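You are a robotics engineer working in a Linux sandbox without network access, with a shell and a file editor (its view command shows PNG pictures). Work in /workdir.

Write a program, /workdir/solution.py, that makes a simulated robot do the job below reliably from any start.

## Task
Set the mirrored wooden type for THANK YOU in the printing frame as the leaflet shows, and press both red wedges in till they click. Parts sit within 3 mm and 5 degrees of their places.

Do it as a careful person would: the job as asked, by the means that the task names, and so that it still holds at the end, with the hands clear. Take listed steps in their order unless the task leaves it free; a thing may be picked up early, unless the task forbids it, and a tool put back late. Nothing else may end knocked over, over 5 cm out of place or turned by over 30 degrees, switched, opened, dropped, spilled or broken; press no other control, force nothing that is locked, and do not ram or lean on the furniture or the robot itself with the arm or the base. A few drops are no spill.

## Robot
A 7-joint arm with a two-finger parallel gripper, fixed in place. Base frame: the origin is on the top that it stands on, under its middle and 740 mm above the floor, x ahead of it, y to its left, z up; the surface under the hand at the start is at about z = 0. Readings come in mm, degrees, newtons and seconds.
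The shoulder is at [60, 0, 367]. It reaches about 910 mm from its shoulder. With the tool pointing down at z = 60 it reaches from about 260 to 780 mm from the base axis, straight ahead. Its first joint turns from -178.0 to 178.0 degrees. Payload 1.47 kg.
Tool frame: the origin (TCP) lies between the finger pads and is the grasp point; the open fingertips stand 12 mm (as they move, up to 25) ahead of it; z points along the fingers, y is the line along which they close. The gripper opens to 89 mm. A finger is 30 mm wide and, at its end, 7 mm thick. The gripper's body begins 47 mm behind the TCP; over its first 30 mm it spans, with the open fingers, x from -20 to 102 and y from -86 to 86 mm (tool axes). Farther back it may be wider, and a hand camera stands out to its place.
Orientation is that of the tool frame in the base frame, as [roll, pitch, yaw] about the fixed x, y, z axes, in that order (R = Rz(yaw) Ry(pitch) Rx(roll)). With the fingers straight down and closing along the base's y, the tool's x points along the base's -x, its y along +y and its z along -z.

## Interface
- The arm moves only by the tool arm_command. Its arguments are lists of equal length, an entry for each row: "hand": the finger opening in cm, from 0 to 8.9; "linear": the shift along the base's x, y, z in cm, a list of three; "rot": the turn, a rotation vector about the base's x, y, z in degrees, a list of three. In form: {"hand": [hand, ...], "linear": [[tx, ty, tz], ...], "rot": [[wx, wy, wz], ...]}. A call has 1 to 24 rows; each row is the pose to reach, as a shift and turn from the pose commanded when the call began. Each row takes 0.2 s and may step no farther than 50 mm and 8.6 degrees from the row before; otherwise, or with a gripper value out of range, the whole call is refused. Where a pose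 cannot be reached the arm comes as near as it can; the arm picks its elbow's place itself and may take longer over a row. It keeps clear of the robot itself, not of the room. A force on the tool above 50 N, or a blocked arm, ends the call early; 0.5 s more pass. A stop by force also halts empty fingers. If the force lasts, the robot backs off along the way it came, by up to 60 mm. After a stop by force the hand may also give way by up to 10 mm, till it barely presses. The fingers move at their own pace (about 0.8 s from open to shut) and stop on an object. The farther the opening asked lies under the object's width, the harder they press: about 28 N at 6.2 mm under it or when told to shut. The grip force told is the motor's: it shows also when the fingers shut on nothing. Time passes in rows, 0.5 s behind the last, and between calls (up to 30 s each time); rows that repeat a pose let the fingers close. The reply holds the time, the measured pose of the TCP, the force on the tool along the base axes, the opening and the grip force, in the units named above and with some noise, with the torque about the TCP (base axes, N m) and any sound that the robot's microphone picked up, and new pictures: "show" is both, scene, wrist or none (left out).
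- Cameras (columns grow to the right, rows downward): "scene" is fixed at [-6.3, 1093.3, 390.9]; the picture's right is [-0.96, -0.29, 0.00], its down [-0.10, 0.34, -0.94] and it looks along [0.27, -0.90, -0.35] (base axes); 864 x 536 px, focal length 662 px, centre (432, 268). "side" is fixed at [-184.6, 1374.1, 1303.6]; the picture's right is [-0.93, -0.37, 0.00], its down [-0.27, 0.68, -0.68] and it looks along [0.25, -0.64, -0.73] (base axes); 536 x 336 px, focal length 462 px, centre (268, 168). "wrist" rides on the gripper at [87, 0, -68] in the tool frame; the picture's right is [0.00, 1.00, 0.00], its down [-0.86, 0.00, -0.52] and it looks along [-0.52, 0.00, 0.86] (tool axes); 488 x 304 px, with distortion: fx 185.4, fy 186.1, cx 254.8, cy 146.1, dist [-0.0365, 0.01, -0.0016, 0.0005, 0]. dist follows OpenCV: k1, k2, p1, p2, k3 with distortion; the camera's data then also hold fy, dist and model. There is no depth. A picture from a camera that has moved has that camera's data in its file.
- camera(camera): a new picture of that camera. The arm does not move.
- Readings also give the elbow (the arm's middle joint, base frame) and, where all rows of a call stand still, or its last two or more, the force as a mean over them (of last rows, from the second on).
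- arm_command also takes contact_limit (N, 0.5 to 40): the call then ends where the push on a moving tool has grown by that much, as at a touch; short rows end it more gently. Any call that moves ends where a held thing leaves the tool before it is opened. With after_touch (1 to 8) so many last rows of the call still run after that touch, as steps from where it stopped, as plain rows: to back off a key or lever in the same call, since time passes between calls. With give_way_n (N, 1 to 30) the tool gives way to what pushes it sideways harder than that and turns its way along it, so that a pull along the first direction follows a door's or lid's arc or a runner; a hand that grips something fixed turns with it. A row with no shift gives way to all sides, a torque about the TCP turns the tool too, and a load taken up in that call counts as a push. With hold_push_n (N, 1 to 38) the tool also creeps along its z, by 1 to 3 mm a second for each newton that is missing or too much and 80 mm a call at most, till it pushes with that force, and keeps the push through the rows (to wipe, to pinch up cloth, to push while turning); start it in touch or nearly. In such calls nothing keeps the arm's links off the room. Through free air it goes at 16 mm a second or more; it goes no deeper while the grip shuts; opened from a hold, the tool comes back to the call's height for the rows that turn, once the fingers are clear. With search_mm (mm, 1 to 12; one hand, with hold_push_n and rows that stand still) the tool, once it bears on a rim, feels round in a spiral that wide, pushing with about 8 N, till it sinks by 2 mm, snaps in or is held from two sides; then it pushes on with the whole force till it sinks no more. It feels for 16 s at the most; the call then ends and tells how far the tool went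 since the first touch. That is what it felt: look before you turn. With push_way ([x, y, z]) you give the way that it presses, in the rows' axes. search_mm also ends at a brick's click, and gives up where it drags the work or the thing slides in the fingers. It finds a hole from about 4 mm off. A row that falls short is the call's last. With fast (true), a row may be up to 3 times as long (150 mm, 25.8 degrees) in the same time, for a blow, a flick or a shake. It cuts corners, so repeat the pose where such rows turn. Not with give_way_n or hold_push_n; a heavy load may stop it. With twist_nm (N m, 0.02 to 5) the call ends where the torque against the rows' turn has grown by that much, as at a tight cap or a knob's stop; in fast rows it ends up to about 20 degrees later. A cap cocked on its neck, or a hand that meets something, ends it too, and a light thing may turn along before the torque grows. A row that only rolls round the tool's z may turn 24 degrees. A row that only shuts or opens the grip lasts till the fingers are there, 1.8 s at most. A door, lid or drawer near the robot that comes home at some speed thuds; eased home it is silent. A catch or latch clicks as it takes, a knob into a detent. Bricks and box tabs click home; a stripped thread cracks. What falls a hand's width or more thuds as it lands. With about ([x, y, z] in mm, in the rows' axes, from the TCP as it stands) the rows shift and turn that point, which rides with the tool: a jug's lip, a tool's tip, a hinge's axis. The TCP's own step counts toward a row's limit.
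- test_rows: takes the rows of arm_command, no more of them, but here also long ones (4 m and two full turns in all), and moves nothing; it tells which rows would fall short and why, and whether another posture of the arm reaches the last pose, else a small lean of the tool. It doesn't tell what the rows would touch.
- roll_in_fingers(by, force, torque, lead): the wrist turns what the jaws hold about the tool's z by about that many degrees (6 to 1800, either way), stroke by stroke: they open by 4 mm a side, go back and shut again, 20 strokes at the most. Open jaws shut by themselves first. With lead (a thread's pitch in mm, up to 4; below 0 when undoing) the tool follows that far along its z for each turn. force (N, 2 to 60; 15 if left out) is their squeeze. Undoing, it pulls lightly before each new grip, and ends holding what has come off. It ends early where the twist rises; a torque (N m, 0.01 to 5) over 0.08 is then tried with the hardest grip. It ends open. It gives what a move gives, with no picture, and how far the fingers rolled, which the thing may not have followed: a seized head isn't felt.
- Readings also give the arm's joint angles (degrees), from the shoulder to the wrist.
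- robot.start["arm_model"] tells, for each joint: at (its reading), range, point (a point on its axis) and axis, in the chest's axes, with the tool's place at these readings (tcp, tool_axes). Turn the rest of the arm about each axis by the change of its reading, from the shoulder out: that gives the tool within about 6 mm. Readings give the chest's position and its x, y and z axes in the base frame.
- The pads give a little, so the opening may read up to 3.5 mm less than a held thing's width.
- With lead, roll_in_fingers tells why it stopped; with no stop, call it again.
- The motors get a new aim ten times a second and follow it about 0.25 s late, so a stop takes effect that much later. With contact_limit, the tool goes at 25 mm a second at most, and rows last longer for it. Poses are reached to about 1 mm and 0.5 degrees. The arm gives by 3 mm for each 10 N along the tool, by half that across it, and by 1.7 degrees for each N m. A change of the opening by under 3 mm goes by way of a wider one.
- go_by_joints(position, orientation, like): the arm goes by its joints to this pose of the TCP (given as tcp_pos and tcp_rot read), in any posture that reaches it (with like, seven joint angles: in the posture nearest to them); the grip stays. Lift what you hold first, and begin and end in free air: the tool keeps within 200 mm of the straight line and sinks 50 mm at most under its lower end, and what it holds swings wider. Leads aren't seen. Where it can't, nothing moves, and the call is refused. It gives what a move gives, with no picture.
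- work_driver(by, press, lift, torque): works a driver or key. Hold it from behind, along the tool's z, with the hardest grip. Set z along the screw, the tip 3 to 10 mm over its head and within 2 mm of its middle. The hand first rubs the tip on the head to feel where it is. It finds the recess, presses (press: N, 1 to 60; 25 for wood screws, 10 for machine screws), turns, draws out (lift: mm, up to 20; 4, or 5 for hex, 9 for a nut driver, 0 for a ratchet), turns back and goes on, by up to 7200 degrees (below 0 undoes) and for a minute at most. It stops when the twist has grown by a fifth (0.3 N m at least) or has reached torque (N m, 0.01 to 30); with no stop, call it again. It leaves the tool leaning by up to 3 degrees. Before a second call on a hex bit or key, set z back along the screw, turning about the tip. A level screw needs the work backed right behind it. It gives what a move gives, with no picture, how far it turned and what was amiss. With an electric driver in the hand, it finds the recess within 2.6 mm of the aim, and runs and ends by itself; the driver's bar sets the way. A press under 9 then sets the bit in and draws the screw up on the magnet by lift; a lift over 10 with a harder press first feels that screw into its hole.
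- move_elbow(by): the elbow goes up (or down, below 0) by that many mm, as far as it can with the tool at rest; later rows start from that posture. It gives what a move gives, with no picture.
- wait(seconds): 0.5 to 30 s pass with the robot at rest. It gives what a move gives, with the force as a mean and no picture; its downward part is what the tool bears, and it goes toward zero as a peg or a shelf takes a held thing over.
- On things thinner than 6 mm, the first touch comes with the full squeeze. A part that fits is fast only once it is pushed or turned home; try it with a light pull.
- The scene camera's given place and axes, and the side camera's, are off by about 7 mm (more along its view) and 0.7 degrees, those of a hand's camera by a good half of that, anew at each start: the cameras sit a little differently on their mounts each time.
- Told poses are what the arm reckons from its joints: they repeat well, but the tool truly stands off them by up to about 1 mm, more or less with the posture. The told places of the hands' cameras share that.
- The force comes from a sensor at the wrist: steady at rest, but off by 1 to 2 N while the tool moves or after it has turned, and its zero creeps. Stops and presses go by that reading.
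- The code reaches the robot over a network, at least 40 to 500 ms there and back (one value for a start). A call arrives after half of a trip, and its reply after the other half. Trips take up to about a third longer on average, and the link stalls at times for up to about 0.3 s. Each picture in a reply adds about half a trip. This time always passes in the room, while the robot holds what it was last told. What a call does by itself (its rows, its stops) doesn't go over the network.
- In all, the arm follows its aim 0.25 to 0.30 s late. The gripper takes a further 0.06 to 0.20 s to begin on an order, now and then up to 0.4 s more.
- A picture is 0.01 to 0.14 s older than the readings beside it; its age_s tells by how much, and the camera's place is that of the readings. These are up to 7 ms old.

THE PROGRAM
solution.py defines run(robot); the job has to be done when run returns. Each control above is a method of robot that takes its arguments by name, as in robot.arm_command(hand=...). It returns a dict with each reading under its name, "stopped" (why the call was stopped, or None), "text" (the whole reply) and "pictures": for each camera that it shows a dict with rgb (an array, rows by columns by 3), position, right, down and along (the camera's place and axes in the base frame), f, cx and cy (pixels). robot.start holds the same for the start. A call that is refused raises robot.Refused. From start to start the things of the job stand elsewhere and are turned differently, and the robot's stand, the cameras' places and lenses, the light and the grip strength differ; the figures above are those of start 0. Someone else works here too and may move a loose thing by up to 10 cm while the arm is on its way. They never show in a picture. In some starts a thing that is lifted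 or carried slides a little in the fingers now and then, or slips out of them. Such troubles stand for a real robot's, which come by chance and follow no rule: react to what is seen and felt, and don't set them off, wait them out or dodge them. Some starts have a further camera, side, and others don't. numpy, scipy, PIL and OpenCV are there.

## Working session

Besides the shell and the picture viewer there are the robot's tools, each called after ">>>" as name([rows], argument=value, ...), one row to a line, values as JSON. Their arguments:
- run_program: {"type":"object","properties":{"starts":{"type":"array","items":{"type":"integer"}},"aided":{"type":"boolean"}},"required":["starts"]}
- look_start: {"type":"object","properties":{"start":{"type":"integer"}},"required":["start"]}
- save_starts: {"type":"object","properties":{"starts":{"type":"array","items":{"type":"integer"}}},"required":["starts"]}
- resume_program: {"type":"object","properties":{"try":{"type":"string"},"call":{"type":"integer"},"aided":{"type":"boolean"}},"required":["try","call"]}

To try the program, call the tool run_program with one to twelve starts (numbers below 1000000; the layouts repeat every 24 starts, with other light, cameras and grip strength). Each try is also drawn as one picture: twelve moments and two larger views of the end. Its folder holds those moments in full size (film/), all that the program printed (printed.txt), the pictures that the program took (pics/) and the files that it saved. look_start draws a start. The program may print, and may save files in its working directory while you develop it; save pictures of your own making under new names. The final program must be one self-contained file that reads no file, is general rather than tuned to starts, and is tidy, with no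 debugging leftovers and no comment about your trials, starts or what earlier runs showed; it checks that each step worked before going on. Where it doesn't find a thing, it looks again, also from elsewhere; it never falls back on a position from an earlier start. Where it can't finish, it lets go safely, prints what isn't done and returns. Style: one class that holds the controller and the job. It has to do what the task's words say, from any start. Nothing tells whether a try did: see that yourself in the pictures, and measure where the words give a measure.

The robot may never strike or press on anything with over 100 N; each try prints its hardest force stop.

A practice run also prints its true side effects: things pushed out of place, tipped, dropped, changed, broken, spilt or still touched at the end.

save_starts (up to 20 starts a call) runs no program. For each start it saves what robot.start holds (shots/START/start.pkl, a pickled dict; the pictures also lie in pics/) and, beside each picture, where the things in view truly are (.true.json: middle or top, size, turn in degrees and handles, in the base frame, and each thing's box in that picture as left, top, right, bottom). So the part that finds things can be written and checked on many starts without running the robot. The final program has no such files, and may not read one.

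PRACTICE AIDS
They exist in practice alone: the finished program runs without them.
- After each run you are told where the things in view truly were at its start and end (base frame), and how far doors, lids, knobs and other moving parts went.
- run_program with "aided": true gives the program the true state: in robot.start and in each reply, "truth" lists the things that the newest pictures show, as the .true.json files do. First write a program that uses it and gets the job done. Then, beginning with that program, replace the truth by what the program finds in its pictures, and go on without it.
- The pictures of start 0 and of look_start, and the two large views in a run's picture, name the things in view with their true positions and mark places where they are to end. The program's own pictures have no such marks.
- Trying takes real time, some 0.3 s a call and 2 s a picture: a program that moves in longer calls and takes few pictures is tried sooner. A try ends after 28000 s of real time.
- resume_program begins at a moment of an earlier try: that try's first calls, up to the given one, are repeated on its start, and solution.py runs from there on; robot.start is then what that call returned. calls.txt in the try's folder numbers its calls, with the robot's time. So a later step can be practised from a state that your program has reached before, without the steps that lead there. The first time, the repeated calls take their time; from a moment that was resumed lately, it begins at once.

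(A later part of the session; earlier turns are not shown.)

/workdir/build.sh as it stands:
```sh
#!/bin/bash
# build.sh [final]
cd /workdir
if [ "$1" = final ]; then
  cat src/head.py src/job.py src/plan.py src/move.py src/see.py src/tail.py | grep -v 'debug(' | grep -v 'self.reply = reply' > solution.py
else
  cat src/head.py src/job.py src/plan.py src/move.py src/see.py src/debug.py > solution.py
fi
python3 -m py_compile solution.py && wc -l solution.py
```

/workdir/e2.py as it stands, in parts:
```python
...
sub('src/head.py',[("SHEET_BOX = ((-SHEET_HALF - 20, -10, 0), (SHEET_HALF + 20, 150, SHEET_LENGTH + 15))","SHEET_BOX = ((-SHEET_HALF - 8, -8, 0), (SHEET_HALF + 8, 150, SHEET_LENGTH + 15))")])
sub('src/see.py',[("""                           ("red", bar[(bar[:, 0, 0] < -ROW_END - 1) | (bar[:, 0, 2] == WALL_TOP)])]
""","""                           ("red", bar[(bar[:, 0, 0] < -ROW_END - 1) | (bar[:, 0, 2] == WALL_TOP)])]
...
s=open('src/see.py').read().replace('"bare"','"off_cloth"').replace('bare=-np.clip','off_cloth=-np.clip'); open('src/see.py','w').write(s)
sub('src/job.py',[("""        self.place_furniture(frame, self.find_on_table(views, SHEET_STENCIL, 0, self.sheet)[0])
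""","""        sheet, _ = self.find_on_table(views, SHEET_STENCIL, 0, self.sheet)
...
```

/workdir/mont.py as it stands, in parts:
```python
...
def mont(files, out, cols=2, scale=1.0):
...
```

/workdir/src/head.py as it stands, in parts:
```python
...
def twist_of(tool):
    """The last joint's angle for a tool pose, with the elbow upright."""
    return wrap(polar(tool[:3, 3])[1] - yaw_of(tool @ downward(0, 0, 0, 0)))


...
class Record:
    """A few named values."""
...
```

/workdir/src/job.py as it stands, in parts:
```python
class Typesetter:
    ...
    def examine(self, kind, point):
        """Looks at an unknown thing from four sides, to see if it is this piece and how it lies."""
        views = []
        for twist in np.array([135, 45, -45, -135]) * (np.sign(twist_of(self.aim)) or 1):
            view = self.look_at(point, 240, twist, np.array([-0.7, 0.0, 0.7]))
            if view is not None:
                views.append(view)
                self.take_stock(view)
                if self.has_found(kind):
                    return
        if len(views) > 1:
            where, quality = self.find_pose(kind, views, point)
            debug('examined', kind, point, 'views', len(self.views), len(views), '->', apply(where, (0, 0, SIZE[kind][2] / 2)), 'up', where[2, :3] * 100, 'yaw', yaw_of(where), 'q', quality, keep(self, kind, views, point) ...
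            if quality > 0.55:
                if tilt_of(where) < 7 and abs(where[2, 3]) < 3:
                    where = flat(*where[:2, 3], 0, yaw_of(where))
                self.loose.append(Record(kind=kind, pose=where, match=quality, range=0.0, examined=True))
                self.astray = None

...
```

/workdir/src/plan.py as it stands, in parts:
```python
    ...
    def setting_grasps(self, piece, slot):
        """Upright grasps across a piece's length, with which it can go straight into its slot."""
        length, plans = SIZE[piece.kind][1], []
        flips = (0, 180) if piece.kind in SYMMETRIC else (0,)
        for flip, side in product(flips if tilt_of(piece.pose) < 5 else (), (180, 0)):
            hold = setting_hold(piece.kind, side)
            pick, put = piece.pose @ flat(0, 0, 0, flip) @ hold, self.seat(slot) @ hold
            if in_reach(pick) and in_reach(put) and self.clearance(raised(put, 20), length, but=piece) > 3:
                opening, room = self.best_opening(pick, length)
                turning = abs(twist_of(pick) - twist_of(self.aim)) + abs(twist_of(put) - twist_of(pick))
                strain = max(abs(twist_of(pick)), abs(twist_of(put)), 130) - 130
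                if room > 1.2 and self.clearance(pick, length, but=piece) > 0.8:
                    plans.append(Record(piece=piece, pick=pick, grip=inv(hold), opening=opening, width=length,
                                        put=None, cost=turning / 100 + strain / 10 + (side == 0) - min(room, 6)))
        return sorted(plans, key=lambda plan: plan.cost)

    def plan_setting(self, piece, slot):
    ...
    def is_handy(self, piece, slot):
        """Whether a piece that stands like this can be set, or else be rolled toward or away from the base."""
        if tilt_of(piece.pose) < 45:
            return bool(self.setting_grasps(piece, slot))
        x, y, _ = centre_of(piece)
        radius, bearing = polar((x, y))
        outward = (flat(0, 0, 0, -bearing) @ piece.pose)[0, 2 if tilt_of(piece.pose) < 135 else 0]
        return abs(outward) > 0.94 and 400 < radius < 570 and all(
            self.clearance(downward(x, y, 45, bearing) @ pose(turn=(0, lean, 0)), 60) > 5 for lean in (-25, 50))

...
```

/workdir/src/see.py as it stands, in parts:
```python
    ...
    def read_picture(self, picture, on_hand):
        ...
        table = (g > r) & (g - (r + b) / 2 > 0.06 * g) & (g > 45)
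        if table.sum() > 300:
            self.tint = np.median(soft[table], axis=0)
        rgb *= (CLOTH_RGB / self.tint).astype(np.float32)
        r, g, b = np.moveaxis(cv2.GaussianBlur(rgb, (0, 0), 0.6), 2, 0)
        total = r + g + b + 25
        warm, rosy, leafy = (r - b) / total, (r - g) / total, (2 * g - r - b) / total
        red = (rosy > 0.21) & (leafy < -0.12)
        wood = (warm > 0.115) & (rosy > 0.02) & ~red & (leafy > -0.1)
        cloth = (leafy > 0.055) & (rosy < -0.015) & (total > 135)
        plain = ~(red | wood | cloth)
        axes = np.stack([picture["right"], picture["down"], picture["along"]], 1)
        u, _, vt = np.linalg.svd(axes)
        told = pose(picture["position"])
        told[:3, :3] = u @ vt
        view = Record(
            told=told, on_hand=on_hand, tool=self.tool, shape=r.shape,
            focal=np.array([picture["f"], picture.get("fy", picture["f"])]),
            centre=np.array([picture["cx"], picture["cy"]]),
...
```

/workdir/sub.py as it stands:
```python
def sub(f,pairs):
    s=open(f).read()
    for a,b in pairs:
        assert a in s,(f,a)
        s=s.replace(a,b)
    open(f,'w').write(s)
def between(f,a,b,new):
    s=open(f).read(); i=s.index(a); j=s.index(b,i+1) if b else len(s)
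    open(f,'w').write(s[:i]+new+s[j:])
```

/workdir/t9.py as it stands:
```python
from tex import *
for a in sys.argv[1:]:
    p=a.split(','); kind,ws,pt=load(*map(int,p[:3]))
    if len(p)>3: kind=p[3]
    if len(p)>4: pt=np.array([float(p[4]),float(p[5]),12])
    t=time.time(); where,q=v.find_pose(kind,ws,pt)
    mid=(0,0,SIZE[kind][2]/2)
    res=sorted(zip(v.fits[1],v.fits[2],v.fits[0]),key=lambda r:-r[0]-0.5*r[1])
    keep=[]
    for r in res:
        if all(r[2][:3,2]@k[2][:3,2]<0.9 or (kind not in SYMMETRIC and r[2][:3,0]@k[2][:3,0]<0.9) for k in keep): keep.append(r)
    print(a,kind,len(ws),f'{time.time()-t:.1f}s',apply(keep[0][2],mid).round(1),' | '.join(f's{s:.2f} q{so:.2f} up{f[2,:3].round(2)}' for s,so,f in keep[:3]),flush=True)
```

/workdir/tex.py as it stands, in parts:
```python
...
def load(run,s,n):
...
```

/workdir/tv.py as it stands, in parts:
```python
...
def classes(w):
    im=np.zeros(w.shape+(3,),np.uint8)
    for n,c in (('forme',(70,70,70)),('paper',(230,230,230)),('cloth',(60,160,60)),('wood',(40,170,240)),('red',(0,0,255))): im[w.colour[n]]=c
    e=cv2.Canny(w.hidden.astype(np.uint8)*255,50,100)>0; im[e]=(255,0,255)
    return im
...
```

View /workdir/v/a.png

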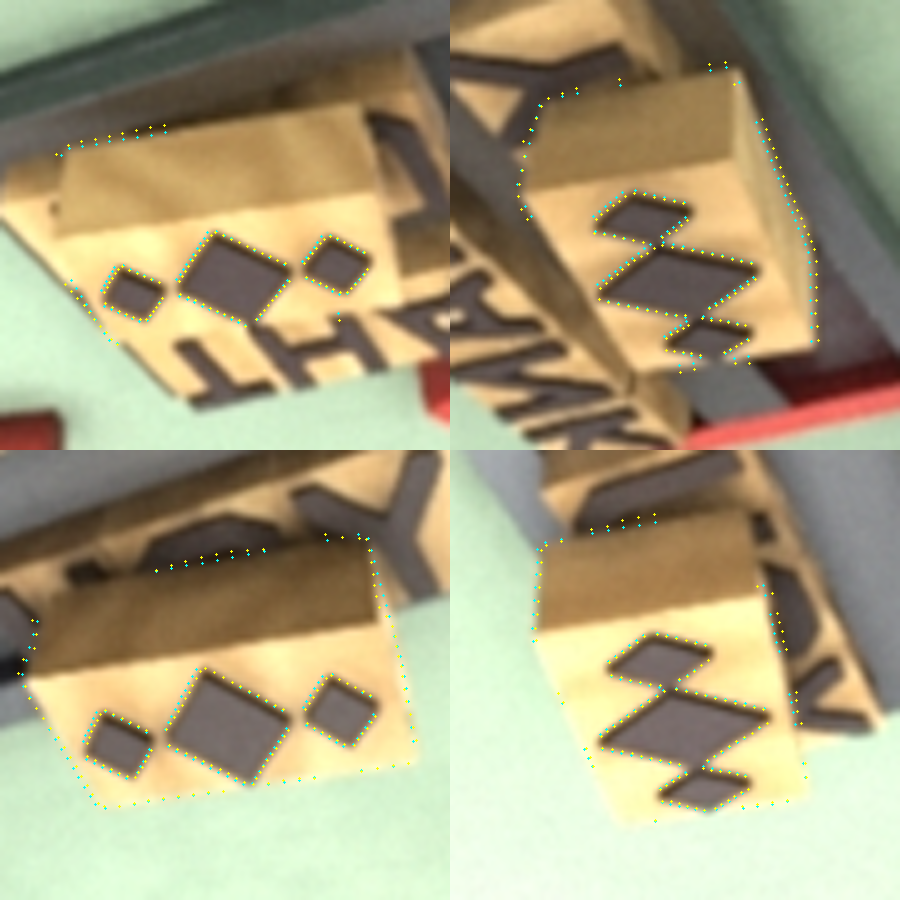

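```bash
cd /workdir && python3 - <<'E'
from sub import *
sub('src/see.py',[
('''        wood = (warm > 0.115) & (rosy > 0.02) & ~red & (leafy > -0.1)
        cloth = (leafy > 0.055) & (rosy < -0.015) & (total > 135)
''','''        glaring = picture["rgb"][..., 0] > 245
        wood = np.where(glaring, warm > 0.06, (warm > 0.115) & (rosy > 0.02)) & ~red & (leafy > -0.1)
        cloth = (leafy > 0.055) & (rosy < -0.015) & (total > 135) & ~wood
''')])
sub('src/job.py',[('quality > 0.55','quality > 0.45')])
E
cat > t11.py <<'E'
from tex import *
kind,ws,pt=load(14,20,1)
mont([x for w in ws for x in (w.rgb[...,::-1].copy(),classes(w))],'v/a.png',2,1)
E
python3 t11.py; python3 t9.py 14,20,1 14,20,5
```

```text
14,20,1 D 4 7.1s [554.9 201.3  42.6] s0.51 q0.23 up[0. 0. 1.] | s0.25 q-0.24 up[ 0.   -0.04 -1.  ]
14,20,5 D 4 6.9s [554.8 201.   42.6] s0.49 q0.23 up[-0.   -0.01  1.  ] | s0.14 q0.07 up[ 0.02  0.31 -0.95]
```

View /workdir/v/a.png

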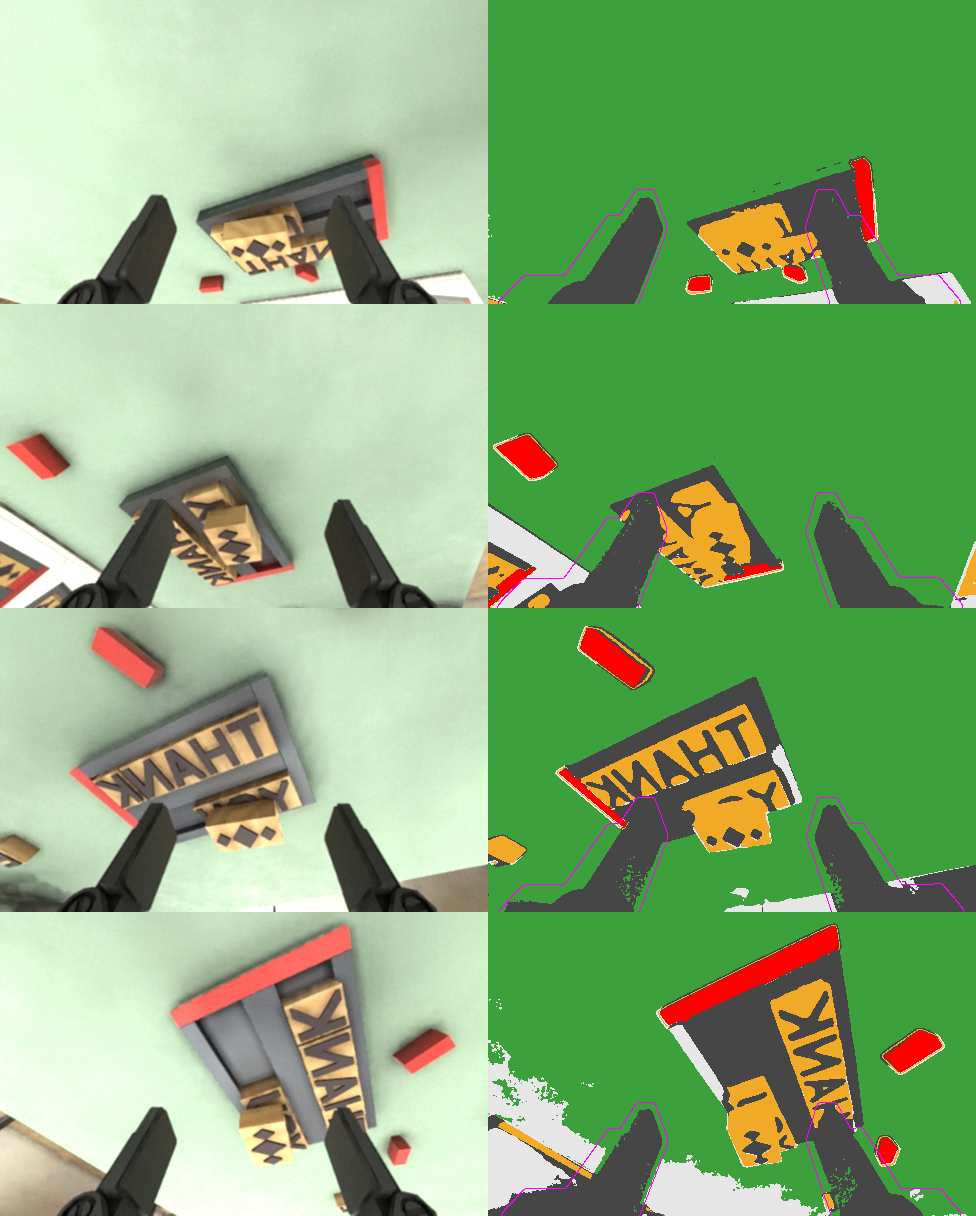

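```bash
cd /workdir && python3 - <<'E'
from sub import *
sub('src/plan.py',[
('''                    plans.append(Record(piece=piece, pick=pick, grip=inv(hold), opening=opening, width=length,
                                        put=None, cost=turning / 100 + strain / 10 + (side == 0) - min(room, 6)))
''','''                    plans.append(Record(piece=piece, pick=pick, grip=inv(hold), opening=opening, width=length,
                                        put=None, easy=room > 5 and abs(twist_of(pick)) < 135,
                                        cost=turning / 100 + strain / 10 + (side == 0) - min(room, 6)))
'''),
('return bool(self.setting_grasps(piece, slot))','return any(plan.easy for plan in self.setting_grasps(piece, slot))')])
E
./build.sh; (python3 tplan.py 0 1 2 3 4 5 6 7 8 9 10 11 > /tmp/a.txt 2>&1 & python3 tplan.py 12 13 14 15 16 17 18 19 20 21 22 23 > /tmp/b.txt 2>&1; wait); cat /tmp/a.txt /tmp/b.txt | cut -c1-330
```

```text
1572 solution.py
0 0.69 T H A N K Y:stage z[-0.09  0.   -1.  ] tw-18 w40.0 [169. -45.]->[342. 171.] tilt0 (0.2s) O U D w w
1 0.76 T H A N K Y:stage z[ 0.19  0.18 -0.97] tw-12 w34.0 [719. 398.]->[611. 375.] tilt0 (0.1s) O U D:stage z[ 0.01  0.09 -1.  ] tw-55 w64.0 [703. 314.]->[598. 316.] tilt0 (0.1s) w w
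2 0.76 T:stage z[ 0.11  0.33 -0.94] tw13 w40.0 [136. 787.]->[ 71. 624.] tilt0 (0.1s) H A N K Y:stage z[ 0.  0. -1.] tw-85 w34.0 [221. 106.]->[335. 183.] tilt0 (0.1s) O U D w w
3 0.75 T H A N K:stage z[ 0.  0. -1.] tw-76 w32.0 [ 75. 602.]->[-18. 577.] tilt0 (0.1s) Y O:stage z[ 0.    0.26 -0.97] tw-17 w40.0 [289. 722.]->[238. 642.] tilt0 (0.1s) U D:stage z[ 0.03 -0.08 -1.  ] tw-32 w40.0 [134. 251.]->[220. 427.] tilt0 (0.2s) w w
4 0.72 T H A N K Y:stage z[ 0.  0. -1.] tw-96 w34.0 [413.  18.]->[508.  85.] tilt0 (0.2s) O:stage z[ 0.42 -0.01 -0.91] tw-157 w36.0 [795. 290.]->[681. 239.] tilt5 (0.2s) U D w w
5 0.84 T H A N K Y O U D w w
6 0.88 T H A N K Y O U D w w
7 0.67 T H:stage z[-0.33 -0.27 -0.91] tw-4 w40.0 [178.  82.]->[406. 228.] tilt5 (0.2s) A N K:stage z[ 0.57  0.02 -0.82] tw-128 w40.0 [523. 617.]->[401. 521.] tilt15 (0.3s) short35 Y O U D w w
8 0.87 T H A N K Y O:stage z[-0.05  0.17 -0.98] tw-31 w40.0 [230. 726.]->[231. 556.] tilt0 (0.1s) U D w w
9 0.65 T:stage z[-0.    0.09 -1.  ] tw-4 w30.0 [ 92. 722.]->[225. 602.] tilt0 (0.1s) H A:stage z[ 0.12  0.32 -0.94] tw11 w34.0 [181. 770.]->[225. 602.] tilt0 (0.1s) N K:stage z[ 0.  0. -1.] tw-92 w32.0 [222. 508.]->[225. 602.] tilt0 (0.2s) Y O U:stage z[ 0.  0. -1.] tw152 w31.0 [274. 676.]->[225. 602.] tilt0 (0.2s) D w w
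10 no frame
11 0.62 T H A N K Y O:stage z[ 0.16  0.06 -0.98] tw1 w40.0 [756. 283.]->[666. 151.] tilt0 (0.2s) U D w w
12 0.75 T H A N K:stage z[ 0.41 -0.58 -0.71] tw40 w40.0 [ 847. -222.]->[ 702. -177.] tilt0 (0.1s) Y O U D w w
13 0.55 T H A N K Y:stage z[ 0.  0. -1.] tw-55 w34.0 [207. 275.]->[279. 301.] tilt0 (0.1s) O U D w w
14 0.71 T H A N:stage z[-0.3  -0.17 -0.94] tw-162 w35.0 [169. 126.]->[ 32. 329.] tilt0 (0.4s) K:stage z[ 0.07  0.05 -1.  ] tw-0 w32.0 [631. 459.]->[538. 464.] tilt0 (0.1s) Y O U:stage z[ 0.05  0.07 -1.  ] tw4 w31.0 [406. 640.]->[390. 530.] tilt0 (0.1s) D w w
15 0.62 T H A N K:stage z[ 0.  0. -1.] tw-102 w32.0 [642. 384.]->[563. 436.] tilt0 (0.2s) Y O U D wedge:stage z[-0.23 -0.11 -0.97] tw3 w39.0 [169.  58.]->[229. 283.] tilt0 (0.2s) w
16 0.72 T H:stage z[ 0.  0. -1.] tw58 w33.0 [189. 238.]->[349. 160.] tilt0 (0.2s) A N K Y O:stage z[ 0.39  0.31 -0.87] tw39 w36.0 [238. 777.]->[217. 647.] tilt0 (0.1s) U:stage z[ 0.02  0.09 -1.  ] tw-9 w40.0 [303. 678.]->[217. 647.] tilt0 (0.2s) D w wedge:stage z[ 0.  0. -1.] tw-1 w39.0 [208. 344.]->[287. 346.] tilt0 (0.1s)
17 0.73 T H A N K Y O U D w w
18 0.59 T:stage z[-0.04  0.08 -1.  ] tw-49 w30.0 [347. 665.]->[404. 521.] tilt0 (0.1s) H A N K short35 Y O U D w w
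19 0.78 T H A N K short35 Y O:stage z[ 0.09  0.15 -0.98] tw-164 w36.0 [283. 714.]->[172. 614.] tilt0 (0.1s) U D w w
20 0.85 T H:stage z[ 0.71 -0.05 -0.71] tw30 w40.0 [807. 361.]->[707. 156.] tilt0 (0.1s) A N K Y O U D:stage z[ 0.08  0.15 -0.98] tw-43 w64.0 [754. 242.]->[707. 156.] tilt0 (0.1s) wedge:stage z[ 0.03  0.17 -0.98] tw128 w39.0 [703. 338.]->[683. 237.] tilt0 (0.1s) w
21 0.74 T H A N:stage z[ 0.  0. -1.] tw-40 w35.0 [196. -64.]->[390.  17.] tilt0 (0.2s) K Y O:stage z[ 0.08  0.04 -1.  ] tw127 w36.0 [ 706. -314.]->[ 615. -369.] tilt0 (0.1s) U D w w
22 0.72 T H A N K Y O U D w wedge:stage z[ 0.11 -0.14 -0.98] tw-105 w39.0 [725. 279.]->[695. 200.] tilt0 (0.2s)
23 0.78 T H A N K Y O U D w w
```

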